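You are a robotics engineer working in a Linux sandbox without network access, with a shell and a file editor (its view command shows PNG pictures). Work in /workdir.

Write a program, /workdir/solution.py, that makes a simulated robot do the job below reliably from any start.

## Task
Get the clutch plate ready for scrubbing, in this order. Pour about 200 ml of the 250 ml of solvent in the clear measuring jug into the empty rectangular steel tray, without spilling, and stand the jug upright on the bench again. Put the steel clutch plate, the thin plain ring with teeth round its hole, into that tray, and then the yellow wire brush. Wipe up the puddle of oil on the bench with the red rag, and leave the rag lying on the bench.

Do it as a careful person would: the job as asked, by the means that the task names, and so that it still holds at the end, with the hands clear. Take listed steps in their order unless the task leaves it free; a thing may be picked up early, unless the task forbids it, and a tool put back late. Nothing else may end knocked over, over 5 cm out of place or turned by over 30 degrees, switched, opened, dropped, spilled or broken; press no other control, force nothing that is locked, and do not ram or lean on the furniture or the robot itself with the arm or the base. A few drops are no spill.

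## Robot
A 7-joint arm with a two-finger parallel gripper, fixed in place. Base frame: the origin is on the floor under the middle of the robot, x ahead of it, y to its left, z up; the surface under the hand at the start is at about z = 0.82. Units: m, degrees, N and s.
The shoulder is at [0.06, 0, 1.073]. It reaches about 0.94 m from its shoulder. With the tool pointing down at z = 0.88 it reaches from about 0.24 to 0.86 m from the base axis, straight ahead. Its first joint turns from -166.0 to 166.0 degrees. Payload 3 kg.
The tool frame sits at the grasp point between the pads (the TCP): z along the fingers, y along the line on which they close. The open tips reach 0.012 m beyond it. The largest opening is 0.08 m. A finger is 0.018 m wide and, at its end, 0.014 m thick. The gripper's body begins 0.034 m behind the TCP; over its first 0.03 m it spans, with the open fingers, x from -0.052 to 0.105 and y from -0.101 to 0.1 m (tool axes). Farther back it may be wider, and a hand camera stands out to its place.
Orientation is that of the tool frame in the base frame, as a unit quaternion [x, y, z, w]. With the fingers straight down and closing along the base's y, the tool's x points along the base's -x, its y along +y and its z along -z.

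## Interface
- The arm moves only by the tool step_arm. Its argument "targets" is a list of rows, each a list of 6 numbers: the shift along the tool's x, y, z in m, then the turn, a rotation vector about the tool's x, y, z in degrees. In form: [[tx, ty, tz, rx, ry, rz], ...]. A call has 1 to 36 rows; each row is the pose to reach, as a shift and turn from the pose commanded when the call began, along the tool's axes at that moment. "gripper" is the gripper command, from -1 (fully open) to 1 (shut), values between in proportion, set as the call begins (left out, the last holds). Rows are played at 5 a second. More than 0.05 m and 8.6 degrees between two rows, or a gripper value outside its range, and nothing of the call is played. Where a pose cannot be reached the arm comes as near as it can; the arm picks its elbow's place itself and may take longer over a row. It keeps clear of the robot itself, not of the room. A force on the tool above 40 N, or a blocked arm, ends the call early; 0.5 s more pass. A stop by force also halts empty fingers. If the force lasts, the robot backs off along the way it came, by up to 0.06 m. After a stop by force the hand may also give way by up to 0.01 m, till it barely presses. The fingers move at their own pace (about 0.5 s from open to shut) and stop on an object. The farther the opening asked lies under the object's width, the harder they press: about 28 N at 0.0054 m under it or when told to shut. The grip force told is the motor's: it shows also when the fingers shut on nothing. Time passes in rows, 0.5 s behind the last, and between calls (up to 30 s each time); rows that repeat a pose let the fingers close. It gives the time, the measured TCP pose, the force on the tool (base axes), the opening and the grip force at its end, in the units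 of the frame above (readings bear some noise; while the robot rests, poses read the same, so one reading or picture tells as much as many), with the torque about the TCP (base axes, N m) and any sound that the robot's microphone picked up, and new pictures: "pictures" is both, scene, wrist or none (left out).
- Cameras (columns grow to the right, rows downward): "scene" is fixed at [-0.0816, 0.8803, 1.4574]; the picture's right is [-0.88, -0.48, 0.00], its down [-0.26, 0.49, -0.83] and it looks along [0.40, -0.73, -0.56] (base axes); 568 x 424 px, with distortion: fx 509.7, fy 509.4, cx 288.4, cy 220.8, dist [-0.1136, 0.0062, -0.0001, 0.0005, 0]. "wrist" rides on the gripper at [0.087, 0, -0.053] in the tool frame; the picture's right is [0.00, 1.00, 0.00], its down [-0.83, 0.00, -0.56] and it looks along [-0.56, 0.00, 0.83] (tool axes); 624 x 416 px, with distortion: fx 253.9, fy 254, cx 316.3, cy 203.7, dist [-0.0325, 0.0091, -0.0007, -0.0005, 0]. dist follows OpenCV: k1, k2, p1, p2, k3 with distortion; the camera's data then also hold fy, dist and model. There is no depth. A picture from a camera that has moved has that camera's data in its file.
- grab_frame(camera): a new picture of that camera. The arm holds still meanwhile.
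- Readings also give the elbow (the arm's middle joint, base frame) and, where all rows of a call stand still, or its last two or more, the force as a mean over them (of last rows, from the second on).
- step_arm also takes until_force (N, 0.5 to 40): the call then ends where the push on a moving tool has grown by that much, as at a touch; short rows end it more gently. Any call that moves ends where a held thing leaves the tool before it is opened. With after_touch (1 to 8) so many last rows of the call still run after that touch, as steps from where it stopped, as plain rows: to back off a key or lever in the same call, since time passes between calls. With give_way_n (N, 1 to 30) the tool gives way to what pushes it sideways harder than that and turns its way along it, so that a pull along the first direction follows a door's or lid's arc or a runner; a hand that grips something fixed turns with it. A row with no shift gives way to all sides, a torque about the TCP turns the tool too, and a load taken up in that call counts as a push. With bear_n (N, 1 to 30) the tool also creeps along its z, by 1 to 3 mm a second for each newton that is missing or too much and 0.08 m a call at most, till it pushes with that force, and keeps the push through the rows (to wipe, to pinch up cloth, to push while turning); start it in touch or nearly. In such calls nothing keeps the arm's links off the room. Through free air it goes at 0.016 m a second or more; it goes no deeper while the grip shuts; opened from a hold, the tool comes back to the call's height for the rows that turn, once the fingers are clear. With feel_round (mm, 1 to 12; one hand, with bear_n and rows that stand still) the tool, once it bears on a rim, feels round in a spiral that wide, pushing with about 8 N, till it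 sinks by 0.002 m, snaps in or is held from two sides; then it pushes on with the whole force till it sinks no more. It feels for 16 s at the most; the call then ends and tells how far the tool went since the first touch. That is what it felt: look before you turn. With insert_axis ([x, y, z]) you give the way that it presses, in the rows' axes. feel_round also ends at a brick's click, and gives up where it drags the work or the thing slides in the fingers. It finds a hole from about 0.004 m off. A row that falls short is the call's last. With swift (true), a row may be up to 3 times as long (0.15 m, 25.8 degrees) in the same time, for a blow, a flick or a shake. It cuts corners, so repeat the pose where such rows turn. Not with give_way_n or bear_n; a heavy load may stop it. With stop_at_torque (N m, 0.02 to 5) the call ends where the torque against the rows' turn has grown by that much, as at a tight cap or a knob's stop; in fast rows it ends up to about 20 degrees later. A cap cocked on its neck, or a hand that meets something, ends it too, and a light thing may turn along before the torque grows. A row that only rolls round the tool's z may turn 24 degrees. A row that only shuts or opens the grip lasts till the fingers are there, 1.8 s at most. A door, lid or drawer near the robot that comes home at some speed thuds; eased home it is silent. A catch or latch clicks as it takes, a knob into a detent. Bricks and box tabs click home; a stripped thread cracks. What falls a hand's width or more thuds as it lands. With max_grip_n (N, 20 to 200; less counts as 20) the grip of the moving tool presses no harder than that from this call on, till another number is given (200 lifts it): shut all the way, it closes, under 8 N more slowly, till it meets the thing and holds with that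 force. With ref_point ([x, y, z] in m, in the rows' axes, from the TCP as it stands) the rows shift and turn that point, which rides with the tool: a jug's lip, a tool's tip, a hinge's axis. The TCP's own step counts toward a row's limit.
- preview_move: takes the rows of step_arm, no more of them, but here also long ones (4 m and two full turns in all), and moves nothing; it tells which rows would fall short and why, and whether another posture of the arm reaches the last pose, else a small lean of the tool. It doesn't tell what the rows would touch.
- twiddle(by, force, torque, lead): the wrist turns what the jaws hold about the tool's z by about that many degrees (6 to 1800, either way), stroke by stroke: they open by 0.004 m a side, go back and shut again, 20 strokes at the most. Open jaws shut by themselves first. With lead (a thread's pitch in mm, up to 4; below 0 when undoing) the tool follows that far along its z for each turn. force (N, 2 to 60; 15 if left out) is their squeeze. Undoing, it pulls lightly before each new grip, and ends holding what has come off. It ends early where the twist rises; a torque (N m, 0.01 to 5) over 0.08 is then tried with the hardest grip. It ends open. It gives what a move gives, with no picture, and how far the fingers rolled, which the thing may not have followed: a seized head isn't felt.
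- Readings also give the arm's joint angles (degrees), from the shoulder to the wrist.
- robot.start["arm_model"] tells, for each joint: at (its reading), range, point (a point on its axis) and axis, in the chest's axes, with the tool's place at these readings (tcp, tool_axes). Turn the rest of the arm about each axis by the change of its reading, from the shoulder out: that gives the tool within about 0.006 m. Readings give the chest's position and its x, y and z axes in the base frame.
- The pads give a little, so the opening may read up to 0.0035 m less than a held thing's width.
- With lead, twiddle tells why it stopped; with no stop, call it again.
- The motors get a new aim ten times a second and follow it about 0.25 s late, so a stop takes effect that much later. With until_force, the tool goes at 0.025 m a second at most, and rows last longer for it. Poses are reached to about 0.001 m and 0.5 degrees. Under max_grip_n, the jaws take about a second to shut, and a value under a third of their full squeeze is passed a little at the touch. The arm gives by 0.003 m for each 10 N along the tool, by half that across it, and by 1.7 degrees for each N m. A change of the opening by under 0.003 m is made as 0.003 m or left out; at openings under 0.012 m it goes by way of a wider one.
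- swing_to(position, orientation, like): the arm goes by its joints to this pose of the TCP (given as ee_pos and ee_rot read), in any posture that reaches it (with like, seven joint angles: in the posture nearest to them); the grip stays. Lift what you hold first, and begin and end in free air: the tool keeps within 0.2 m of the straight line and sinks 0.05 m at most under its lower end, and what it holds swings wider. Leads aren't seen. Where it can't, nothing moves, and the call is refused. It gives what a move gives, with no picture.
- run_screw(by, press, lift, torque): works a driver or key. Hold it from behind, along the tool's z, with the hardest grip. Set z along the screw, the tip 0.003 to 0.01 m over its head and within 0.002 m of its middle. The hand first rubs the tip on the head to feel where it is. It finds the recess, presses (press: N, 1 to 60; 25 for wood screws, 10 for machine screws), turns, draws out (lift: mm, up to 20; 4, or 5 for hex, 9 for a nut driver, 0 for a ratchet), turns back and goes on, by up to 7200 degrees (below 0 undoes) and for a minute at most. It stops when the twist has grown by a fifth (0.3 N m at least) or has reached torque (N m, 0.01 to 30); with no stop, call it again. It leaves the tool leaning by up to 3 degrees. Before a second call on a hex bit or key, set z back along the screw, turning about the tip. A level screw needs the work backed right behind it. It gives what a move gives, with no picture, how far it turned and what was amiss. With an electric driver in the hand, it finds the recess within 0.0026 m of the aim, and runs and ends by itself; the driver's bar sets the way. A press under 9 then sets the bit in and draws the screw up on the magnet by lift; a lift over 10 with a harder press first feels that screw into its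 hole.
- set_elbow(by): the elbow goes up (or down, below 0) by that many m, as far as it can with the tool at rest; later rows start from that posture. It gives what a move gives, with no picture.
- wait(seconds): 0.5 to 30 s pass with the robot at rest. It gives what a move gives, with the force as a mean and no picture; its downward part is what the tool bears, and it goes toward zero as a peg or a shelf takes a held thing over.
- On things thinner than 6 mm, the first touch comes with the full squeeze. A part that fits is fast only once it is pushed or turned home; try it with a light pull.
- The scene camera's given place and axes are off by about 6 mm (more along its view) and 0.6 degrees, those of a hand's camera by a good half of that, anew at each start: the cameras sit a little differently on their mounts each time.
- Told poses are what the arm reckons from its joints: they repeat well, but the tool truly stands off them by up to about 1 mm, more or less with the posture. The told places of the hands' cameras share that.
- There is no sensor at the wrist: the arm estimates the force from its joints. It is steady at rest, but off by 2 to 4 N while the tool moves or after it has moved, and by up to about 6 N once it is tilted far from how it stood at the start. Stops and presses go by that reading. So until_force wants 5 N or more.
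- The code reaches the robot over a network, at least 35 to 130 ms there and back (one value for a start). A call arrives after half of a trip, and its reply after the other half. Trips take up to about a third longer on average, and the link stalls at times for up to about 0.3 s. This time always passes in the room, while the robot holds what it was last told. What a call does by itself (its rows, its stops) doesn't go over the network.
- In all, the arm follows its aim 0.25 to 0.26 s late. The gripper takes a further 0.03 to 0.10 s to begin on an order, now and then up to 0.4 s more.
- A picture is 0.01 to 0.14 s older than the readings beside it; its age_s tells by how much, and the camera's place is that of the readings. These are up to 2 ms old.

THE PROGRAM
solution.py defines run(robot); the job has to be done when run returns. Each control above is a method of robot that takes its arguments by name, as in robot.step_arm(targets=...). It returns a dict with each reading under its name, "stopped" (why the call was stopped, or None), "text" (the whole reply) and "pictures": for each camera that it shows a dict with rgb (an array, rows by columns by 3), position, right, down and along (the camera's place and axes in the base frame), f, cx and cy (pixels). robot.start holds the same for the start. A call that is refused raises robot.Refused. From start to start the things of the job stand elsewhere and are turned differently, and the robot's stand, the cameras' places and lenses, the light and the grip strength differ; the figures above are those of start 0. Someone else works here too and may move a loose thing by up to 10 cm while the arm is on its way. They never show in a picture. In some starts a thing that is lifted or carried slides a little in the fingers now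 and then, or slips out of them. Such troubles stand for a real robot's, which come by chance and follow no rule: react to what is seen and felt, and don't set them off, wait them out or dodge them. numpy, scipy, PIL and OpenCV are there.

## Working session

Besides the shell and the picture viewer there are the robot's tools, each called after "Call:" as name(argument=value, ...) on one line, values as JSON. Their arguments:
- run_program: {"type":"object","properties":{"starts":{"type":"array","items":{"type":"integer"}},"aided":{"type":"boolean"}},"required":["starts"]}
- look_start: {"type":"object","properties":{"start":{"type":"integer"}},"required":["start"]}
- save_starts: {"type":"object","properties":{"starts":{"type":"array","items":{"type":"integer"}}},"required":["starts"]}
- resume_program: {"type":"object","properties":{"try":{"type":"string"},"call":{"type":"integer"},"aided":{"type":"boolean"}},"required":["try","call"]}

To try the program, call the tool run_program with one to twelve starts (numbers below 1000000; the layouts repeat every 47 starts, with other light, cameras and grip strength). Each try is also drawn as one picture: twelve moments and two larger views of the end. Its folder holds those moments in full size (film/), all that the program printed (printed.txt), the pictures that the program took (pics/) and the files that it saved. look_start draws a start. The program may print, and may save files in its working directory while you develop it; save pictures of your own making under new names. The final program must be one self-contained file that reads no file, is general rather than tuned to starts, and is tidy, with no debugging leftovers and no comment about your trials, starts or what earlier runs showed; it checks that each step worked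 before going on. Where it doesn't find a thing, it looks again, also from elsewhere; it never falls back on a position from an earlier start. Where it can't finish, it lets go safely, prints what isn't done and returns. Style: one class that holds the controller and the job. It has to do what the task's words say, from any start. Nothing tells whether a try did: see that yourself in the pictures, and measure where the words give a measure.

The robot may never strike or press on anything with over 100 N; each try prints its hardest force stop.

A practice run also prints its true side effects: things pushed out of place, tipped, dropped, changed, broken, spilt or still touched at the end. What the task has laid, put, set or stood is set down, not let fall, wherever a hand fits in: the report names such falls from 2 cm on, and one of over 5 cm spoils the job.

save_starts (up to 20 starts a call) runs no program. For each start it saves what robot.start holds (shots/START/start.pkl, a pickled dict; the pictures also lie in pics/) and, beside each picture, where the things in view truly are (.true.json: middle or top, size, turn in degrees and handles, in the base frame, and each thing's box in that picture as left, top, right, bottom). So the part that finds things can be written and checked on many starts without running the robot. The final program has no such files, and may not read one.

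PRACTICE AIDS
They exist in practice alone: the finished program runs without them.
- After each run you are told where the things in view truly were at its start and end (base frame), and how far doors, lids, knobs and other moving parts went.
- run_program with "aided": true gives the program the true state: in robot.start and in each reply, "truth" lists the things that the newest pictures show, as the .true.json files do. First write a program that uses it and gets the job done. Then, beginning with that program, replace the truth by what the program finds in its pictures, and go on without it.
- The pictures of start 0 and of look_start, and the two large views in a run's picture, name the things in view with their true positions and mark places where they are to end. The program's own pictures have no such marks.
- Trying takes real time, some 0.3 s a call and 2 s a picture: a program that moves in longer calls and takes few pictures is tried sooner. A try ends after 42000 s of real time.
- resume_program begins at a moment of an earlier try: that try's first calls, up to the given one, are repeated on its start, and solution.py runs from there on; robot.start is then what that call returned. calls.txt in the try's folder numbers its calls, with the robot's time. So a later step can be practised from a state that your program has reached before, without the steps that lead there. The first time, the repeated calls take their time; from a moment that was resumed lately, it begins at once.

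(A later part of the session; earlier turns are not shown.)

```bash
cd /workdir && cat src/e_job.py
```

```text
# ---------------------------------------------------------------- the controller and the job

class Job:
    """Moves the arm, looks for the things and does the steps of the job, checking each."""

    def __init__(self, robot):
        self.robot, self.state, self.arm = robot, robot.start, arm_model(robot.start)
        picture = robot.start["pictures"]["wrist"]
        axes = np.transpose([picture[name] for name in ("right", "down", "along")])
        self.camera = hold_of(self.pose, (picture["position"], Rotation.from_matrix(axes).as_matrix()))
        self.mount = np.zeros(6)            # correction of the wrist camera's told place
        self.views, self.surveys = [], 0    # the latest pictures of the whole bench
        self.bench = self.tray = self.jug = None
        self.amount = FILL                  # ml in the jug
        self.load = None                    # points of the held thing, in the tool frame
        self.jug_hold = None                # the jug's frame in the tool's, while it is held

    def run(self):
        steps = [("pour the solvent and stand the jug up", self.pour_solvent),
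                 ("put the plate into the tray", self.put_plate_in_tray),
                 ("put the brush into the tray", self.put_brush_in_tray),
                 ("wipe up the oil", self.wipe_oil)]
        for number, (_, step) in enumerate(steps):
            try:
                step()
            except (RuntimeError, self.robot.Refused) as trouble:
                self.let_go()
                print(f"Not done: {'; '.join(name for name, _ in steps[number:])} ({trouble}).")
                return
        self.let_go()
        print("The job is done.")

    def let_go(self):
        """Sets down whatever is held and takes the hand clear."""
        try:
            if self.jug_hold is not None:
                self.stand_jug([self.jug.place])
            elif self.load is not None:
                self.lower((on_bench(self.pose[0], 0.012), self.pose[1]))
                self.open(0.06)
            self.travel(aloft(self.pose))
        except (RuntimeError, self.robot.Refused) as trouble:
            print(f"The hand is not clear ({trouble}).")

    # ------------------------------------------------------------ moving

    @property
    def pose(self):
        return np.array(self.state["ee_pos"]), Rotation.from_quat(self.state["ee_rot"]).as_matrix()

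    def rows(self, poses):
        shifts = [hold_of(self.pose, pose) for pose in poses]
        return [[*shift.tolist(), *Rotation.from_matrix(rotation).as_rotvec(degrees=True).tolist()]
                for shift, rotation in shifts]

    def legs(self, corners):
        """The stretches from here through the corners, as arguments for blend."""
        start, twist = self.pose, twist_of(self.pose, -self.state["joint angles"][6])
        for goal in corners:
            near = twist_of(goal, twist)
            twists = twist, near if abs(near - twist) < 20 else twist_of(goal)
            yield start, goal, twists
            start, twist = goal, twists[1]

    def has_posture(self, *poses):
        return all(next(postures(self.arm, pose), None) is not None for pose in poses)

    def in_reach(self, *corners):
        """Whether the arm gets through the corners from the posture that it is in."""
        fractions = np.linspace(0, 1, 1 + min(6, 36 // len(corners)))[1:]
        poses = [pose for leg in self.legs(corners) for pose in blend(*leg, fractions)]
        return "short" not in self.robot.preview_move(targets=self.rows(poses))["text"]

    def move(self, *corners, speed=0.22, spin=38.0, **options):
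        """Takes the tool through the corners at these top speeds; tells whether it got there unhindered."""
        calls = [[]]
        for stroke in reversed([stroke for leg in self.legs(corners) for stroke in strokes(leg, speed, spin)]):
            if len(stroke) + len(calls[0]) > 36:
                calls.insert(0, [])
            calls[0] = stroke + calls[0]
        for poses in calls:
            self.state = self.robot.step_arm(targets=self.rows(poses), **options)
            if self.state["stopped"]:
                return False
        distance, angle = apart(self.pose, corners[-1])
        return distance < 0.012 and angle < 4

    def lower(self, goal, force=6.0):
        """Goes slowly to a pose, or till the tool touches; gives the distance that is left."""
        self.move(goal, speed=0.025, until_force=force)
        return apart(self.pose, goal)[0]

    def clearance(self, pose, opening, load=None):
        """Least height of the hand, and of its load, over the bench, the tray and the standing jug."""
        points = hand_points(opening)
        points = placed(points if load is None else np.vstack([points, load]), pose)
        ground = np.full(len(points), BENCH)
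        if self.tray:
            ground += np.interp(beside_tray(points, self.tray), [-0.024, -0.016, 0.008, 0.0081],
                                [0, TRAY_HEIGHT, TRAY_HEIGHT, 0])
        if self.jug and self.jug_hold is None:
            x, y, _ = ((points - self.jug.place) @ turn("z", self.jug.yaw)).T
            ground[(np.hypot(x, y) < 0.085) | (np.hypot(x + 0.085, y) < 0.04)] = BENCH + JUG_HEIGHT
        return (points[:, 2] - ground).min()

    def route(self, goal, margin=0.025):
        """The corners of a low way to a pose: up or down, across above everything, and on to it."""
        level = min(self.pose[0][2], goal[0][2])
        ends = [raised(pose, level - pose[0][2]) for pose in (self.pose, goal)]
        across = blend(*list(self.legs(ends))[1], np.linspace(0, 1, 25))
        lift = max(0, margin - min(self.clearance(pose, self.state["width"], self.load) for pose in across))
        return [raised(pose, lift) for pose in ends] + [goal]

    def travel(self, goal, *onward, **speeds):
        """Takes a low way to a pose, provided that the onward poses are in reach from there."""
        corners = self.route(goal)
        return self.in_reach(*corners, *onward) and self.move(*corners, **speeds)

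    def fly(self, goal, *onward):
        """Takes the empty hand to a pose, changing the arm's posture high above the bench if need be."""
        place, rotation = aloft(goal)
        for joints in postures(self.arm, (goal, *onward)[-1]):
            if abs(joints - self.state["joint angles"])[[0, 2, 4, 6]].max() > 45:
                self.travel(aloft(self.pose))
                with suppress(self.robot.Refused):
                    if self.pose[0][2] > 1.06:
                        self.state = self.robot.swing_to(position=place.tolist(), like=joints.tolist(),
                                                         orientation=Rotation.from_matrix(rotation).as_quat().tolist())
            if self.travel(goal, *onward):
                return True
        return False

    def open(self, opening):
        self.state = self.robot.step_arm(targets=[[0] * 6] * 3, gripper=1 - opening / 0.04)
        self.load = self.jug_hold = None

    def shut(self, **options):
        self.state = self.robot.step_arm(targets=[[0] * 6] * 5, gripper=1, **options)

    def holds(self, widths):
        return widths[0] < self.state["width"] < widths[1]

    def reachable(self, options, hover):
        """The poses among (cost, pose) pairs that the arm reaches, also from above, cheapest first."""
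        return (pose for _, pose in sorted(options, key=lambda option: option[0])
                if self.has_posture(pose, raised(pose, hover)))

    def hover_over(self, options, hover):
        """Takes the empty hand above the cheapest of such poses that it gets to, and gives that pose."""
        return next((pose for pose in islice(self.reachable(options, hover), 12)
                     if self.fly(raised(pose, hover), pose)), None)

    # ------------------------------------------------------------ looking

    def look(self):
        picture = self.robot.grab_frame(camera="wrist")["pictures"]["wrist"]
        camera = placed(self.camera[0], self.pose), self.pose[1] @ self.camera[1]
        return remount(make_view(picture, camera, self.state["width"]), self.mount)

    def inspect(self, place, side=0, distance=0.3, dip=72):
        """A view of a place, from as near to the wanted direction and distance as the arm gets."""
        for farther, aside, tipped in product((0, 0.12, 0.24), (0, 30, -30), (0, -12, 12, -24)):
            pose = camera_pose(place, distance + farther, bearing(place) + side + aside, dip + tipped)
            if self.clearance(pose, 0.08) > 0.03 and self.fly(pose):
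                return self.look()
        raise RuntimeError("no pose to look from")

    def survey(self):
        """Pictures of the whole bench, each time from other places."""
        self.open(0.08)
        angles = np.arange(-50, 71, 30) + (0, 12, -12)[self.surveys % 3]
        self.views = []
        for number, angle in enumerate(sorted(angles, reverse=bool(bearing(self.pose[0]) > 10))):
            radius, height, dip = ((0.33, 1.32, 72), (0.42, 1.29, 62))[(number + self.surveys) % 2]
            if self.fly(camera_pose(SHOULDER + turn("z", angle) @ [radius, 0, height], 0, angle, dip)):
                self.views.append(self.look())
        if not self.views:
            raise RuntimeError("no pose to look from")
        if not self.surveys:
            self.mount = calibrate(self.views)
        self.surveys += 1
        self.bench = find_bench(self.views)

    def search(self, finder, name):
        """Finds a thing in the latest pictures of the whole bench, or else in new ones."""
        for attempt in range(4):
            if attempt or not self.views:
                self.survey()
            found = self.bench is not None and finder(self.views, self.bench)
            if found:
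                return found
        raise RuntimeError(f"the {name} is not to be seen")

    def locate(self, finder, name, near=None):
        """Finds a thing in a close view: near a place, from several sides, or else anywhere."""
        for attempt in range(3):
            if attempt:
                self.survey()
            if attempt or near is None:
                near = self.search(finder, name).place
            for side in (0, 70, -70):
                found = finder([self.inspect(near, side)], region_round(near, 0.17))
                if found:
                    return found
        raise RuntimeError(f"the {name} is not to be seen")

    # ------------------------------------------------------------ pouring

    def pour_solvent(self):
        """Pours, and reads the level in the jug once it stands again; pours more if too much is left."""
        self.measure_jug()
        self.tray = self.locate(find_tray, "tray")
        places, rest, pours = self.places_for_jug(), None, 0
        for _ in range(8):
            view = self.approach_jug()
            if view:
                if rest is None:
                    self.amount = amount_in_jug(view, self.jug, FILL - 50, FILL + 50)
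                    rest = self.amount - PORTION
                else:
                    self.amount = amount_in_jug(view, self.jug, 25, self.amount + 60)
                if self.amount < rest + TOLERANCE:
                    self.move(raised(self.pose, 0.08))
                    return
                if self.take_jug() and self.pour(jug_tilt(rest) + pours):
                    pours += 1
                    if self.stand_jug(places):
                        continue
            self.open(0.08)
            self.move(raised(self.pose, max(0, 1.08 - self.pose[0][2])))
            self.measure_jug(self.jug.place)
        raise RuntimeError("the solvent could not be poured")

    def measure_jug(self, near=None):
        """Finds the jug from three sides; these pictures also refine the camera's place."""
        finder = partial(find_jug, amount=self.amount)
        for attempt in range(3):
            if attempt:
                self.survey()
            if attempt or near is None:
                near = self.search(finder, "jug").place
            views = [self.inspect(on_bench(near, 0.07), side, 0.32, dip) for side, dip in ((0, 80), (90, 62), (-80, 62))]
            self.mount = calibrate(self.views + views)
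            jug = finder(views, region_round(near, 0.17))
            if jug:
                self.jug = jug
                return
        raise RuntimeError("the jug is not to be seen")

    def places_for_jug(self):
        """Bare places near the jug's own, where it is not in the way of the later steps."""
        area = chart_of(self.views, self.bench)
        vacated = np.linalg.norm(area.grid - self.jug.place, axis=-1) < 0.08
        room = room_in(area, area.inside & morph(bare_wood(area) | vacated, cv2.MORPH_CLOSE, 3))[::8, ::8]
        places = area.grid[::8, ::8][room > 0.075]
        cost = np.linalg.norm(places - self.jug.place, axis=1) + 3 * np.maximum(0.1 - room[room > 0.075], 0)
        cost += 5 * np.maximum(abs(radius_of(places) - 0.52) - 0.14, 0)
        others = [finder(self.views, self.bench) for finder in (find_plate, find_brush, find_puddle)]
        for thing in filter(None, [self.tray, *others]):
            cost += 5 * np.maximum(0.26 - np.linalg.norm(places - thing.place, axis=1), 0)
        return [*places[np.argsort(cost)[:3]], self.jug.place]

    def jug_grip(self, rotation=None):
        """The tool pose at the handle of the standing jug; unless told otherwise, leaning as it does now."""
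        if rotation is None:
            rotation = turn("z", self.jug.yaw + 90 - heading(self.pose[1][:, 1])) @ self.pose[1]
        return placed(JUG_GRIP, (self.jug.place, turn("z", self.jug.yaw))), rotation

    def approach_jug(self):
        """Brings the open fingers just above the handle; gives the view from there, or None if the jug is gone."""
        self.open(0.07)
        options = [(abs(lean), self.jug_grip(turn("z", self.jug.yaw) @ turn("y", lean) @ DOWN))
                   for lean in (0, 5, -5, 10, -10)]
        if not self.hover_over(options, 0.1):
            raise RuntimeError("the jug's handle is out of reach")
        for height in (0.045, None):
            view = self.look()
            jug = refit_jug(view, self.jug, self.amount)
            if not jug:
                return None
            self.jug = jug
            if height and not self.move(raised(self.jug_grip(), height)):
                return None
        return view

    def take_jug(self):
        if self.lower(self.jug_grip()) > 0.004:
            return False
        self.shut()
        if not self.holds(HANDLE_WIDTHS):
            return False
        self.jug_hold = gripped_jug(self.look(), self.pose, self.jug)
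        self.move(raised(self.pose, 0.08), speed=0.05)
        return self.check_jug()

    def check_jug(self):
        """Tells whether the jug is still held, and sees how far it has sagged in the fingers."""
        if not self.holds(HANDLE_WIDTHS):
            self.jug.place = on_bench(placed(self.jug_hold[0], self.pose))
            self.load = self.jug_hold = None
            return False
        self.jug_hold = sagged_jug(self.look(), self.pose, self.jug_hold)
        self.load = placed(JUG_POINTS, self.jug_hold)
        return True

    def pouring_tool(self, spot, yaw, tilt):
        return tool_for(pouring_pose(spot, yaw, tilt), self.jug_hold)

    def plan_pour(self, last_tilt):
        """A spot over the tray and a direction for the spout that the arm can manage."""
        toward = unit(on_bench(SHOULDER) - self.tray.place)
        for nearer, side in product((0, 0.03), (100, 120, 80, -90, -70, 140, 60, -110, 160, 40, -50, 180)):
            yaw = bearing(self.tray.place) + side
            spot = self.tray.place + nearer * toward - 0.015 * turn("z", yaw)[:, 0]
            poses = [self.pouring_tool(spot, yaw, tilt) for tilt in (CARRY_TILT, 60, last_tilt + 5)]
            if self.has_posture(*poses) and self.in_reach(*self.route(poses[0]), *poses[1:]):
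                return spot, yaw
        raise RuntimeError("the tray is out of reach for pouring")

    def pour(self, last_tilt):
        """Tips the jug over the tray, ever more slowly, up to a tilt; tells whether it is still held."""
        spot, yaw = self.plan_pour(last_tilt)
        there = self.travel(self.pouring_tool(spot, yaw, CARRY_TILT), speed=0.12, spin=25)
        for tilt, spin in ((50, 10), (last_tilt - 10, 5), (last_tilt - 4, 4), (last_tilt, 3)):
            if not self.check_jug():
                return False
            if not there:
                raise RuntimeError("the jug met something on its way")
            there = self.move(self.pouring_tool(spot, yaw, tilt), spin=spin)
        self.state = self.robot.wait(seconds=3)
        self.amount = FILL - PORTION
        return self.check_jug() and (self.move(self.pouring_tool(spot, yaw, CARRY_TILT), spin=20) or self.check_jug())

    def stand_jug(self, places):
        """Sets the jug down upright at the first place that can be reached; False if it is lost before."""
        for place, side in product(places, (90, 45, 135, 0, -60, 180)):
            frame = place, turn("z", bearing(place) + side)
            above = raised(tool_for(frame, self.jug_hold), 0.03)
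            if self.has_posture(above) and self.in_reach(*self.route(above)):
                break
        else:
            raise RuntimeError("there is no way to stand the jug up")
        self.move(*self.route(above), speed=0.15, spin=30)
        if not self.check_jug():
            return False
        goal = tool_for(frame, self.jug_hold)
        self.move(raised(goal, 0.015), speed=0.05, spin=10)
        self.lower(raised(goal, -0.001), 5)
        self.open(0.07)
        self.jug = SimpleNamespace(place=place, yaw=heading(frame[1][:, 0]))
        self.move(raised(self.pose, 0.05), speed=0.08)
        return True

    # ------------------------------------------------------------ the plate and the brush

    def put_plate_in_tray(self):
        def grips(plate):
            for yaw, side, outward in product(range(0, 360, 15), (-1, 1), (0, -8, 12, 24)):
                rotation = fingers_down(yaw, outward, plate.place)
                if abs(rotation[2, 1]) < 0.03:
                    place = plate.place + side * (PLATE_RADIUS + PLATE_HOLE) / 2 * rotation[:, 1]
                    yield abs(outward) / 5, (place + tip_depth(rotation, 0.046) * UP, rotation)

        self.put_in_tray(SimpleNamespace(
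            name="plate", find=find_plate, find_in_tray=partial(find_plate, height=TRAY_FLOOR + 0.002, least=0.6),
            grips=grips, opening=0.046, widths=(0.024, 0.033), press=0.003,
            points=PLATE_POINTS, yaws=range(0, 360, 15), room=np.array([0.03, 0.0, 0.0])))

    def put_brush_in_tray(self):
        def grips(brush):
            for flip, along, roll, outward in product((0, 180), (0, -0.02, 0.02), (0, -7, 7, -14, 14),
                                                      (0, -5, -10, 12, 24)):
                rotation = fingers_down(brush.yaw + flip, outward, brush.place) @ turn("x", roll)
                place = brush.place + along * turn("z", brush.yaw)[:, 0]
                cost = 40 * abs(along) + abs(roll) / 10 + abs(outward) / 5
                yield cost, (place + (tip_depth(rotation, 0.04) + 0.003) * UP, rotation)

        self.put_in_tray(SimpleNamespace(
            name="brush", find=find_brush, find_in_tray=partial(find_brush, height=TRAY_FLOOR + BRUSH_BACK),
            grips=grips, opening=0.04, widths=(0.008, 0.024), press=0.0,
            points=BRUSH_POINTS, yaws=(0, 180), room=np.array([0.0, 0.03, 0.0])))

    def put_in_tray(self, kind):
        """Picks a thing up and lays it into the tray, anew wherever it is if it was missed or lost."""
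        near = None
        for _ in range(8):
            hold = self.pick_up(kind, self.locate(kind.find, kind.name, near))
            if hold:
                self.lower_into_tray(kind, hold)
            near = on_bench(self.pose[0])
            self.open(kind.opening)
            self.move(raised(self.pose, max(0, 0.95 - self.pose[0][2])))
            self.open(0.08)
            if hold and beside_tray(near, self.tray) < 0.05 and self.is_in_tray(kind):
                return
        raise RuntimeError(f"the {kind.name} did not get into the tray")

    def pick_up(self, kind, thing):
        """Grips a thing and gives its frame in the tool's; None if it was moved or missed."""
        options = [(cost + 600 * max(0, 0.006 - self.clearance(pose, kind.opening)) + abs(twist_of(pose) - 45) / 200,
                    pose) for cost, pose in kind.grips(thing)]
        grip = self.hover_over(options, 0.11)
        if grip is None:
            raise RuntimeError(f"the {kind.name} is out of reach")
        again = kind.find([self.look()], region_round(thing.place, 0.02))
        if not again or abs((again.yaw - thing.yaw + 90) % 180 - 90) > 8:
            return None
        grip = grip[0] + again.place - thing.place, grip[1]
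        self.open(kind.opening)
        if not self.move(raised(grip, 0.025)) or self.lower(raised(grip, -kind.press)) > 0.007:
            return None
        self.shut()
        across = self.pose[1][:, 1]
        along = unit(np.cross(across, UP))
        hold = hold_of(self.pose, (again.place, np.c_[along, across, np.cross(along, across)]))
        if self.holds(kind.widths):
            self.load = placed(kind.points, hold)
            self.move(raised(self.pose, 0.03), speed=0.05)
        return hold if self.holds(kind.widths) else None

    def lower_into_tray(self, kind, hold):
        """Carries the held thing to the tray and lowers it as far as the hand fits in."""
        options, tray, away = [], turn("z", self.tray.yaw), turn("z", bearing(self.tray.place))
        for yaw, shift, outward in product(kind.yaws, (0, -0.5, 0.5, -1, 1), (0, 4, 8)):
            place = self.tray.place + tray @ (shift * kind.room) + (TRAY_FLOOR + 0.002) * UP
            pose = tool_for((place, away @ turn("y", -outward) @ away.T @ turn("z", self.tray.yaw + yaw)), hold)
            lift = max(0.002 - self.clearance(pose, kind.opening), place[2] - placed(self.load, pose)[:, 2].min())
            cost = 100 * lift + abs(shift) / 3 + outward / 5 + abs(twist_of(pose) - 45) / 400
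            options.append((cost, raised(pose, lift)))
        for pose in self.reachable(options, 0.08):
            corners = self.route(raised(pose, 0.02), 0.012)
            if self.in_reach(*corners, pose):
                if self.move(*corners, speed=0.18, spin=35):
                    self.lower(pose)
                elif self.holds(kind.widths):
                    raise RuntimeError(f"the {kind.name} met something on its way")
                return
        raise RuntimeError("the tray is out of reach")

    def is_in_tray(self, kind):
        for side in (0, 70):
            view = self.inspect(self.tray.place, side)
            self.tray = find_tray([view], region_round(self.tray.place, 0.12)) or self.tray
            thing = kind.find_in_tray([view], region_round(self.tray.place, 0.09))
            if thing and beside_tray(thing.place, self.tray) < -0.02:
                return True
        return False

    # ------------------------------------------------------------ wiping

    def wipe_oil(self):
        """Wipes and lays the rag aside, till a close look finds no more oil."""
        self.survey()
        puddle = self.locate(find_puddle, "puddle")
        place, near, wiped = puddle.place, None, False
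        for _ in range(8):
            rag = self.locate(find_rag, "rag", near)
            if wiped:
                puddle = find_puddle([self.inspect(place, 0, 0.24)], region_round(place, 0.1), 0.00005)
                if not puddle:
                    return
            wiped = self.pinch_rag(rag) and self.rub(puddle) and self.lay_rag_aside(place)
            near = on_bench(self.pose[0])
            self.open(0.08)
            self.move(raised(self.pose, 0.1))
        raise RuntimeError("some oil is left")

    def pinch_rag(self, rag):
        """Pinches up a fold well inside the rag's edges; a rag that is too far out is first drawn nearer."""
        options = []
        inside = rag.depth > min(0.055, 0.8 * rag.depth.max())
        for cell, depth in zip(rag.cells[inside][::7], rag.depth[inside][::7]):
            for twist in range(-90, 181, 30):
                pose = on_bench(cell, 0.014), fingers_down(bearing(cell) + twist)
                if radius_of(cell) < 0.81 and self.clearance(pose, 0.08) > 0.004:
                    options.append((100 * max(0, 0.085 - depth) + 5 * radius_of(cell) + abs(twist) / 200, pose))
        grip = self.hover_over(options, 0.06)
        if grip is None:
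            self.draw_rag_nearer(rag)
            return False
        self.move(raised(grip, 0.015))
        self.lower(raised(grip, -0.008))
        self.state = self.robot.step_arm(targets=[[0] * 6] * 3, bear_n=12)
        self.shut(bear_n=12)
        self.load = np.zeros((1, 3))
        self.move(raised(self.pose, 0.03), speed=0.04)
        return self.holds(RAG_WIDTHS)

    def draw_rag_nearer(self, rag):
        """Presses the shut fingers on the near part of the rag and slides it toward the robot."""
        def drawn(pose):
            return pose[0] + 0.14 * unit(on_bench(SHOULDER) - on_bench(pose[0])), pose[1]

        options = []
        near = (rag.depth > 0.018) & (radius_of(rag.cells) < 0.87)
        for cell, depth in zip(rag.cells[near][::3], rag.depth[near][::3]):
            for twist, outward in product(range(-90, 181, 30), (0, 10, 20)):
                rotation = fingers_down(bearing(cell) + twist, outward, cell)
                pose = on_bench(cell, 0.002 + tip_depth(rotation, 0.0)), rotation
                if min(self.clearance(pose, 0.0), self.clearance(drawn(pose), 0.0)) > 0.004:
                    options.append((outward / 10 - 100 * depth + abs(twist) / 200, pose))
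        spot = self.hover_over(options, 0.07)
        if spot is None:
            raise RuntimeError("the rag is out of reach")
        self.shut()
        self.move(raised(spot, 0.015))
        self.lower(raised(spot, -0.008))
        self.move(drawn(self.pose), speed=0.06, bear_n=8)
        self.move(raised(self.pose, 0.06))

    def drag(self, goal):
        """Pulls the rag over the bench to a pose, round the tray, and presses it down there."""
        corners = [(on_bench(pose[0], 0.045), pose[1]) for pose in (self.pose, goal)]
        way = blend(*list(self.legs(corners))[1], np.linspace(0, 1, 15))
        place, rotation = min(way, key=lambda pose: beside_tray(pose[0], self.tray))
        gap = beside_tray(place, self.tray)
        if gap < 0.045:
            corners.insert(1, (place + (0.08 - gap) * unit(on_bench(place) - self.tray.place), rotation))
        if not self.move(*corners, raised(goal, 0.012), speed=0.12, spin=30):
            return False
        self.lower(raised(goal, -0.008))
        return self.holds(RAG_WIDTHS)

    def rub(self, puddle):
        """Presses the rag on the bench and runs it over the puddle, lane by lane."""
        plans = []
        for yaw in range(0, 360, 10):
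            rotation, middle = fingers_down(yaw), on_bench(puddle.place, 0.014)
            x, y, _ = ((puddle.cells - puddle.place) @ rotation).T
            lanes = [[(middle + rotation @ [across, along, 0], rotation) for along in (y.min() - 0.03, y.max() + 0.03)]
                     for across in np.linspace(x.min(), x.max(), 13)[1:-1]]
            lanes = [lane for lane in lanes if min(self.clearance(pose, 0.0) for pose in lane) > 0.004]
            if lanes:
                plans.append((-len(lanes) + abs(twist_of(lanes[0][0])) / 100, lanes))
        lanes = next((lanes for _, lanes in sorted(plans, key=lambda plan: plan[0])
                      if self.has_posture(*lanes[0], *lanes[-1])), None)
        if lanes is None:
            raise RuntimeError("the puddle is out of reach")
        first = int(apart(self.pose, lanes[0][1])[0] < apart(self.pose, lanes[0][0])[0])
        corners = [pose for number, lane in enumerate(np.linspace(0, len(lanes) - 1, 4).round().astype(int))
                   for pose in lanes[lane][::-1 if (number + first) % 2 else 1]]
        if not self.drag(corners[0]):
            return False
        for place, rotation in corners[1:]:
            self.move((np.r_[place[:2], self.pose[0][2]], rotation), speed=0.08, bear_n=8)
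            if not self.holds(RAG_WIDTHS):
                return False
        return True

    def lay_rag_aside(self, puddle):
        """Takes the rag to a bare part of the bench, well away from where the puddle was."""
        area = chart_of(self.views, self.bench, step=0.005)
        free = morph(bare_wood(area) | (area.red > 0.1) | (area.yellow > 0), cv2.MORPH_CLOSE, 5)
        places, room = area.grid[::4, ::4].reshape(-1, 3), room_in(area, area.inside & free)[::4, ::4].ravel()
        options = []
        for place, space in zip(places[room > 0.06], room[room > 0.06]):
            pose = on_bench(place, 0.014), fingers_down(bearing(place))
            distance = np.linalg.norm(place - puddle)
            if 0.2 < distance < 0.4 and self.clearance(pose, 0.08) > 0.004:
                options.append((abs(distance - 0.26) + 2 * max(0, 0.15 - space), pose))
        goal = next(self.reachable(options, 0.1), None)
        if goal is None:
            raise RuntimeError("there is no room for the rag")
        return self.drag(goal)


def run(robot):
    Job(robot).run()
```

```bash
cd /workdir && cat src/b_vision.py src/c_find.py
```

```text
# ---------------------------------------------------------------- pictures

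def make_view(picture, camera, opening):
    """A wrist picture with its camera's pose, its colours relative to the wood, and its edge tensor."""
    logs = np.log(cv2.GaussianBlur(picture["rgb"].astype(np.float32), (0, 0), 0.7) + 6)
    tint = np.dstack([logs[..., 0] - logs[..., 1], logs[..., 1] - logs[..., 2], logs.mean(2)])
    wood = np.all((tint > [0.06, 0.12, 4.0]) & (tint < [0.5, 0.6, 5.5]), -1)
    tint -= np.median(tint[wood] if wood.sum() > 500 else tint.reshape(-1, 3), 0)
    gx, gy = cv2.Scharr(tint, -1, 1, 0), cv2.Scharr(tint, -1, 0, 1)
    grain = np.median(np.hypot(gx, gy), (0, 1)) + 1e-3
    gx, gy = gx / grain, gy / grain
    tensor = np.dstack([(gx * gx - gy * gy).sum(2), 2 * (gx * gy).sum(2)])
    told = camera[0], camera[1].T
    return SimpleNamespace(
        tint=tint, edges=cv2.GaussianBlur(tensor, (0, 0), 0.9), told=told, origin=told[0],
        axes=told[1], focal=np.array([picture["f"], picture.get("fy", picture["f"])]),
        centre=np.array([picture["cx"], picture["cy"]]), dist=picture.get("dist", [0.0] * 5),
        gap=1150 * opening - 3)


def remount(view, mount):
    """Corrects the told place of the camera by a shift and a turn along its own axes."""
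    view.origin = view.told[0] + mount[:3] @ view.told[1]
    view.axes = Rotation.from_rotvec(mount[3:]).as_matrix() @ view.told[1]
    return view


def project(view, points):
    """Pixels of points, and whether they are in the picture and not behind the fingers."""
    local = (points - view.origin) @ view.axes.T
    depth = np.maximum(local[..., 2], 1e-3)
    x, y = np.clip(local[..., 0] / depth, -2, 2), np.clip(local[..., 1] / depth, -2, 2)
    k1, k2, p1, p2, k3 = view.dist
    r2 = x * x + y * y
    gain = 1 + r2 * (k1 + r2 * (k2 + r2 * k3))
    u = (x * gain + 2 * p1 * x * y + p2 * (r2 + 2 * x * x)) * view.focal[0] + view.centre[0]
    v = (y * gain + p1 * (r2 + 2 * y * y) + 2 * p2 * x * y) * view.focal[1] + view.centre[1]
    rows, columns = view.tint.shape[:2]
    aside = abs(u - columns / 2)
    hand = (v > 255) & (aside > view.gap) & (aside < view.gap + 70 + 0.9 * (v - 255)) | (v > rows - 35)
    seen = (depth > 0.03) & (u > 2) & (u < columns - 3) & (v > 2) & ~hand
    return np.stack([u, v], -1), seen


def sample(image, pixels):
    return cv2.remap(image, pixels.astype(np.float32), None, cv2.INTER_LINEAR)


def flat_grid(centre, half, step, height):
    ticks = np.arange(-half, half + step / 2, step)
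    x, y = np.meshgrid(centre[0] + ticks, centre[1] + ticks)
    return np.dstack([x, y, np.full_like(x, BENCH + height)])


def chart(views, centre, half, height=0.0, step=0.0025):
    """Map of the colours in a level plane: the median of the views that see each cell."""
    grid = flat_grid(centre, half, step, height)
    layers = []
    for view in views:
        pixels, seen = project(view, grid)
        seen &= np.linalg.norm(grid - view.origin, axis=-1) < 1.1
        layers.append(np.where(seen[..., None], sample(view.tint, pixels), np.inf))
    layers = np.sort(layers, 0)
    count = np.isfinite(layers).sum(0, keepdims=True)
    middle = [np.take_along_axis(layers, k, 0)[0] for k in (np.maximum(count - 1, 0) // 2, count // 2)]
    seen = count[0, ..., 0] > 0
    red, yellow, light = np.where(seen, np.moveaxis(middle[0] + middle[1], -1, 0) / 2, 0)
    return SimpleNamespace(grid=grid, step=step, seen=seen, red=red, yellow=yellow, light=light,
                           grey=-(red + yellow) * (np.maximum(red, yellow) < 0.05))


def calibrate(views):
    """How the camera sits on its mount, from the grain of the bench as several views see it."""
    step, span = 0.0015, np.array([0.004] * 3 + [0.006] * 3)
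    grid = flat_grid(np.mean([view.origin for view in views], 0), 0.7, step, 0.0)
    grains, masks, matches = [], [], []
    for view in views:
        pixels, seen = project(remount(view, np.zeros(6)), grid)
        tint = sample(view.tint, pixels)
        fine = cv2.GaussianBlur(tint[..., 2], (0, 0), 0.8) - cv2.GaussianBlur(tint[..., 2], (0, 0), 6)
        grains.append(np.clip(128 + 700 * fine, 0, 255).astype(np.uint8))
        warm = cv2.GaussianBlur(tint[..., 0] + tint[..., 1], (0, 0), 2) > -0.2
        near = np.linalg.norm(grid - view.origin, axis=-1) < 0.8
        masks.append(cv2.erode((seen & warm & near).astype(np.uint8), np.ones((21, 21))))
    for i, j in combinations(range(len(views)), 2):
        here = cv2.goodFeaturesToTrack(grains[i], 120, 0.01, 12, mask=masks[i] & masks[j], blockSize=11)
        if here is None:
            continue
        there, tracked, _ = cv2.calcOpticalFlowPyrLK(grains[i], grains[j], here, None,
                                                     winSize=(21, 21), maxLevel=2)
        pairs = [(a, b) for a, b, ok in zip(here[:, 0], there[:, 0], tracked[:, 0])
                 if ok and np.linalg.norm(a - b) < 9 and cv2.matchTemplate(
                     cv2.getRectSubPix(grains[i], (21, 21), a.tolist()),
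                     cv2.getRectSubPix(grains[j], (21, 21), b.tolist()), cv2.TM_CCOEFF_NORMED) > 0.75]
        if len(pairs) >= 3:
            places = grid[0, 0] + np.insert(np.array(pairs, float) * step, 2, 0, axis=2)
            matches.append([(views[k], (places[:, n] - views[k].origin) @ views[k].axes.T)
                            for n, k in enumerate((i, j))])

    def hit(view, rays):
        rays = rays @ view.axes
        return view.origin[:2] + rays[:, :2] * (BENCH - view.origin[2]) / rays[:, 2:]

    def misfit(x):
        for view in views:
            remount(view, x * span)
        return np.concatenate([x] + [(hit(*a) - hit(*b)).ravel() / 0.0005 for a, b in matches])

    best = least_squares(misfit, np.zeros(6), loss="cauchy", f_scale=1.5).x
    misfit(best)
    return best * span


def edge_strength(tensor, tangent):
    """How strong the edges are that run along given directions in the picture, 0 to 1."""
    dx, dy = tangent[..., 0], tangent[..., 1]
    across = -(tensor[..., 0] * (dx * dx - dy * dy) + tensor[..., 1] * 2 * dx * dy)
    strength = np.sqrt(np.maximum(across, 0) / (dx * dx + dy * dy + 1e-12))
    return strength / (strength + 3.0)


def edge_support(views, shapes):
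    """For each of many placed outlines: how much of it lies on edges of the pictures, 0 to 1."""
    total, count = 0.0, 0.0
    for view in views:
        pixels, seen = project(view, shapes)
        strength = edge_strength(sample(view.edges, pixels[:, 0]), pixels[:, 1] - pixels[:, 0])
        total, count = total + (seen[:, 0] * strength).sum(1), count + seen[:, 0].sum(1)
    return total / np.maximum(count, 0.6 * shapes.shape[2])


def circle_support(views, area, radius, height):
    """For each cell of a chart: by how much a level circle round it fits the edges better than nearby."""
    grid = np.dstack([area.grid[..., :2], np.full(area.seen.shape, BENCH + height)]).astype(np.float32)
    angles = np.radians(np.arange(0, 180, 9, dtype=np.float32))
    strengths, looks = np.zeros((len(angles), *area.seen.shape), np.float32), 0.0
    for view in views:
        pixels, seen = project(view, grid)
        tensor = sample(view.edges, pixels) * seen[..., None]
        by_y, by_x = np.gradient(pixels.astype(np.float32), axis=(0, 1))
        looks = looks + seen.astype(np.float32)
        for strength, angle in zip(strengths, angles):
            strength += edge_strength(tensor, np.cos(angle) * by_y - np.sin(angle) * by_x)
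    total, count = 0.0, 0.0
    for (strength, angle), side in product(zip(strengths, angles), (-1, 1)):
        shift = np.c_[np.eye(2), side * radius / area.step * np.array([np.cos(angle), np.sin(angle)])]
        total = total + cv2.warpAffine(strength, shift, strength.shape[::-1])
        count = count + cv2.warpAffine(looks, shift, strength.shape[::-1])
    support = total / np.maximum(count, 1.5 * len(angles))
    return support - cv2.GaussianBlur(support, (0, 0), 0.01 / area.step)


def best_fit(views, place, guess, spans, steps, rounds=3):
    """Searches round a guess, ever finer, for the values that lay place(values) on the edges."""
    guess, spans, steps = (np.array(v, float) for v in (guess, spans, steps))
    for _ in range(rounds):
        trials = guess + lattice(*[np.arange(-round(span / step), round(span / step) + 1) * step
                                   for span, step in zip(spans, steps)])
        scores = np.concatenate([edge_support(views, place(part))
                                 for part in np.array_split(trials, 1 + len(trials) // 1000)])
        guess, spans, steps = trials[scores.argmax()], steps * (spans > 0), steps / 3
    return guess, scores.max()


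def standing(shape):
    """Places an outline on the bench, for rows of x, y and heading."""
    def place(values):
        feet = np.c_[values[:, :2], np.full(len(values), BENCH)]
        return shape @ turn("z", -values[:, 2])[:, None] + feet[:, None, None]
    return place

# ---------------------------------------------------------------- finding things
# Each finder takes views and a region (the corners of a convex patch of the bench) and gives
# what it found there, or None.

def chart_of(views, region, height=0.0, step=0.0025):
    low, high = region.min(0), region.max(0)
    area = chart(views, (low + high) / 2, (high - low).max() / 2 + 0.15, height, step)
    corners = np.rint((region - area.grid[0, 0, :2]) / step).astype(np.int32)
    area.inside = cv2.fillConvexPoly(np.zeros(area.seen.shape, np.uint8), corners, 1) > 0
    return area


def region_round(place, radius):
    return np.asarray(place)[:2] + arc(radius, count=17)[:-1, :2]


def morph(mask, operation, size):
    disc = cv2.getStructuringElement(cv2.MORPH_ELLIPSE, (size, size))
    return cv2.morphologyEx(mask.astype(np.uint8), operation, disc) > 0


def patches(area, mask, smallest):
    """The connected patches of a mask whose middle is in the region, the largest first."""
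    count, labels, stats, middles = cv2.connectedComponentsWithStats(mask.astype(np.uint8))
    return [labels == k for k in sorted(range(1, count), key=lambda k: -stats[k, 4])
            if stats[k, 4] * area.step ** 2 > smallest
            and area.inside[int(middles[k, 1]), int(middles[k, 0])]]


def room_in(area, mask):
    """For each cell, how far it is from the edge of a mask."""
    return cv2.distanceTransform(np.pad(mask, 1).astype(np.uint8), cv2.DIST_L2, 5)[1:-1, 1:-1] * area.step


def contrast(area, image, inner, *outers):
    """Mean under one stencil less the highest mean under others; stencils are tests of x and y."""
    ticks = np.arange(-round(0.16 / area.step), round(0.16 / area.step) + 1) * area.step
    stencils = [test(*np.meshgrid(ticks, ticks)).astype(np.float32) for test in (inner, *outers)]
    means = [cv2.filter2D(image.astype(np.float32), -1, s / s.sum()) for s in stencils]
    return means[0] - np.max(means[1:], 0)


def ring(inner, outer):
    return lambda x, y: (np.hypot(x, y) >= inner) & (np.hypot(x, y) <= outer)


def peaks(area, score, count):
    score = np.where(area.inside, score, -1).astype(np.float32)
    cells = np.argwhere((score == cv2.dilate(score, np.ones((15, 15)))) & (score > 0.03))
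    return sorted(map(tuple, cells), key=lambda cell: -score[cell])[:count]


def bare_wood(area):
    return (area.seen & (area.grey < 0.2) & (abs(area.red) < 0.13) & (area.yellow < 0.1)
            & (area.light > -0.45))


def find_bench(views):
    area = chart_of(views, region_round([0.45, 0.0], 0.9), step=0.005)
    found = patches(area, morph(bare_wood(area), cv2.MORPH_OPEN, 9), 0.15)
    if found:
        return cv2.convexHull(area.grid[found[0]][:, :2].astype(np.float32))[:, 0].astype(float)


def find_tray(views, region):
    area = chart_of(views, region, 0.04, 0.005)

    def box(yaw, margin):
        c, s = np.cos(np.radians(yaw)), np.sin(np.radians(yaw))
        long, wide = TRAY_HALF + margin
        return lambda x, y: (abs(c * x + s * y) < long) & (abs(c * y - s * x) < wide)

    yaws = np.arange(0, 180, 10)
    scores = np.array([contrast(area, np.clip(area.grey / 0.3, 0, 1), box(yaw, -0.012),
                                lambda x, y, a=box(yaw, 0.03), b=box(yaw, 0.005): a(x, y) & ~b(x, y))
                       for yaw in yaws])
    fits = [best_fit(views, standing(outline(tray_edge())), [*area.grid[cell][:2], yaws[scores.argmax(0)[cell]]],
                     [0.021, 0.021, 14], [0.003, 0.003, 2]) for cell in peaks(area, scores.max(0), 2)]
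    fit, support = max(fits, key=lambda f: f[1], default=(None, 0))
    if support > 0.5:
        return SimpleNamespace(place=on_bench(fit), yaw=fit[2])


def find_plate(views, region, height=0.002, least=0.9):
    """A circle of the plate's size with a plain face inside it, which the friction discs lack."""
    area = chart_of(views, region, height, 0.002)
    odd = np.clip(np.maximum(area.grey / 0.2, -area.light / 0.4), -0.5, 1.0)
    score = (circle_support(views, area, PLATE_RADIUS, height)
             + 0.3 * contrast(area, odd, ring(0.032, 0.05), ring(0, 0.02), ring(0.058, 0.066)))
    edge = standing(outline(arc(PLATE_RADIUS, height)))
    face = standing(outline(arc(0.038, height, count=36), arc(0.046, height, count=36),
                            *np.stack([arc(0.04, height), arc(0.046, height)], 1)))
    found = []
    for cell in peaks(area, score, 4):
        fit, support = best_fit(views, edge, [*area.grid[cell][:2], 0], [0.004, 0.004, 0], [0.001, 0.001, 1], 2)
        plainness = support - edge_support(views, face(fit[None]))[0]
        found.append(SimpleNamespace(place=on_bench(fit), yaw=0.0, score=plainness + score[cell]))
    best = max(found, key=lambda plate: plate.score, default=None)
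    if best and best.score > least:
        return best


def find_brush(views, region, height=BRUSH_BACK):
    area = chart_of(views, region, height - 0.003, 0.0015)
    yellow = (area.yellow > 0.3) & (abs(area.red) < 0.3) & (area.light > -0.7)
    for patch in patches(area, morph(yellow, cv2.MORPH_CLOSE, 7), 0.001):
        points = area.grid[patch][:, :2]
        axes = np.linalg.svd(points - points.mean(0), full_matrices=False)[2]
        along, across = axes @ (points - points.mean(0)).T
        if abs(np.ptp(along) - BRUSH_LENGTH) < 0.03 and across.std() < 0.009:
            middle = points.mean(0) + axes[0] * (along.max() + along.min()) / 2
            return SimpleNamespace(place=on_bench(middle), yaw=heading(axes[0]))


def find_rag(views, region):
    area = chart_of(views, region, 0.003, 0.005)
    found = patches(area, morph(area.red > 0.3, cv2.MORPH_CLOSE, 5), 0.015)
    if found:
        cells = area.grid[found[0]]
        return SimpleNamespace(place=on_bench(cells.mean(0)), cells=cells,
                               depth=room_in(area, found[0])[found[0]])


def find_puddle(views, region, smallest=0.0008):
    area = chart_of(views, region)
    oily = ((area.yellow - area.red > 0.04) & (abs(area.red) < 0.12)
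            & (area.light < -0.25) & (area.light > -1.0))
    oily = morph(morph(oily, cv2.MORPH_OPEN, 3), cv2.MORPH_CLOSE, 5)
    wood = bare_wood(area)
    for patch in patches(area, oily, smallest):
        rim = morph(patch, cv2.MORPH_DILATE, 15) & ~morph(patch, cv2.MORPH_DILATE, 7)
        if wood[rim].mean() > 0.5:
            cells = area.grid[patch]
            return SimpleNamespace(place=on_bench(cells.mean(0)), cells=cells)


def spot_jug(views, region, amount):
    """The place that looks most like a rim with a disc of liquid under it, and how much so."""
    level = jug_level(amount)
    area = chart_of(views, region, level, 0.002)
    liquid = circle_support(views, area, jug_bore(level), level)
    score = circle_support(views, area, JUG_RIM, JUG_HEIGHT) + 0.5 * cv2.dilate(liquid, np.ones((3, 3)))
    cell = np.unravel_index(np.where(area.inside, score, -1).argmax(), score.shape)
    return on_bench(area.grid[cell]), score[cell]


def find_jug(views, region, amount):
    """The spout and the handle tell how the jug is turned."""
    place, score = spot_jug(views, region, amount)
    fit, _ = best_fit(views, standing(outline(arc(JUG_RIM, JUG_HEIGHT))), [*place[:2], 0],
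                      [0.004, 0.004, 0], [0.001, 0.001, 1], 2)
    fit, _ = best_fit(views, standing(outline(jug_rim(-40, 40, 30), *HANDLE_TOP)), fit, [0, 0, 180], [1, 1, 1.5], 1)
    fit, support = best_fit(views, standing(outline(jug_rim(), *HANDLE_TOP)), fit, [0.002, 0.002, 4], [0.001, 0.001, 1])
    if score > 0.24 and support > 0.35:
        return SimpleNamespace(place=on_bench(fit), yaw=fit[2])


def refit_jug(view, jug, amount):
    """The standing jug once more, seen from behind its handle; None if it has been moved."""
    place, _ = spot_jug([view], region_round(jug.place, 0.13), amount)
    shape = outline(jug_rim(), HANDLE_TIP, *HANDLE_TOP, *HANDLE_BAR, arc(JUG_FOOT, 0.001, 110, 250, 30))
    fit, _ = best_fit([view], standing(shape), [*place[:2], jug.yaw], [0.005, 0.005, 10], [0.001, 0.001, 1])
    if np.linalg.norm(place - jug.place) < 0.012 and abs(fit[2] - jug.yaw) < 9:
        return SimpleNamespace(place=on_bench(fit), yaw=fit[2])


def amount_in_jug(view, jug, least, most):
    """The ml in the standing jug, from where the edge of the liquid lies over the jug's foot."""
    foot = outline(arc(JUG_FOOT, 0.001, 115, 245, 30))
    edge = outline(arc(1.0, 0, -60, 60, 20), arc(1.0, 0, 120, 240, 20))

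    def place(values):
        level = jug_level(values[:, 3, None, None, None])
        return np.concatenate([standing(part)(values) for part in (foot, edge * jug_bore(level) + level * UP)], 2)

    return best_fit([view], place, [*jug.place[:2], jug.yaw, (least + most) / 2],
                    [0.003, 0.003, 0, (most - least) / 2], [0.001, 0.001, 1, 7])[0][3]


def gripped_jug(view, tool, jug):
    """The jug's frame in the tool's, while it still stands on the bench."""
    fit, _ = best_fit([view], standing(JUG_IN_HAND), [*jug.place[:2], jug.yaw], [0.005, 0.005, 6], [0.001, 0.001, 1])
    return hold_of(tool, (on_bench(fit), turn("z", fit[2])))


def sagged_jug(view, tool, hold):
    """The jug's frame in the tool's, after it has turned between the pads under its weight."""
    def swing(values):
        return turn("y", values[..., 0]) @ turn("z", values[..., 1])

    def place(values):
        return placed(placed(JUG_IN_HAND, hold) @ np.swapaxes(swing(values), 1, 2)[:, None], tool)

    fit, support = best_fit([view], place, [10, 0], [20, 3], [0.5, 1])
    return (swing(fit) @ hold[0], swing(fit) @ hold[1]) if support > 0.3 else hold
```

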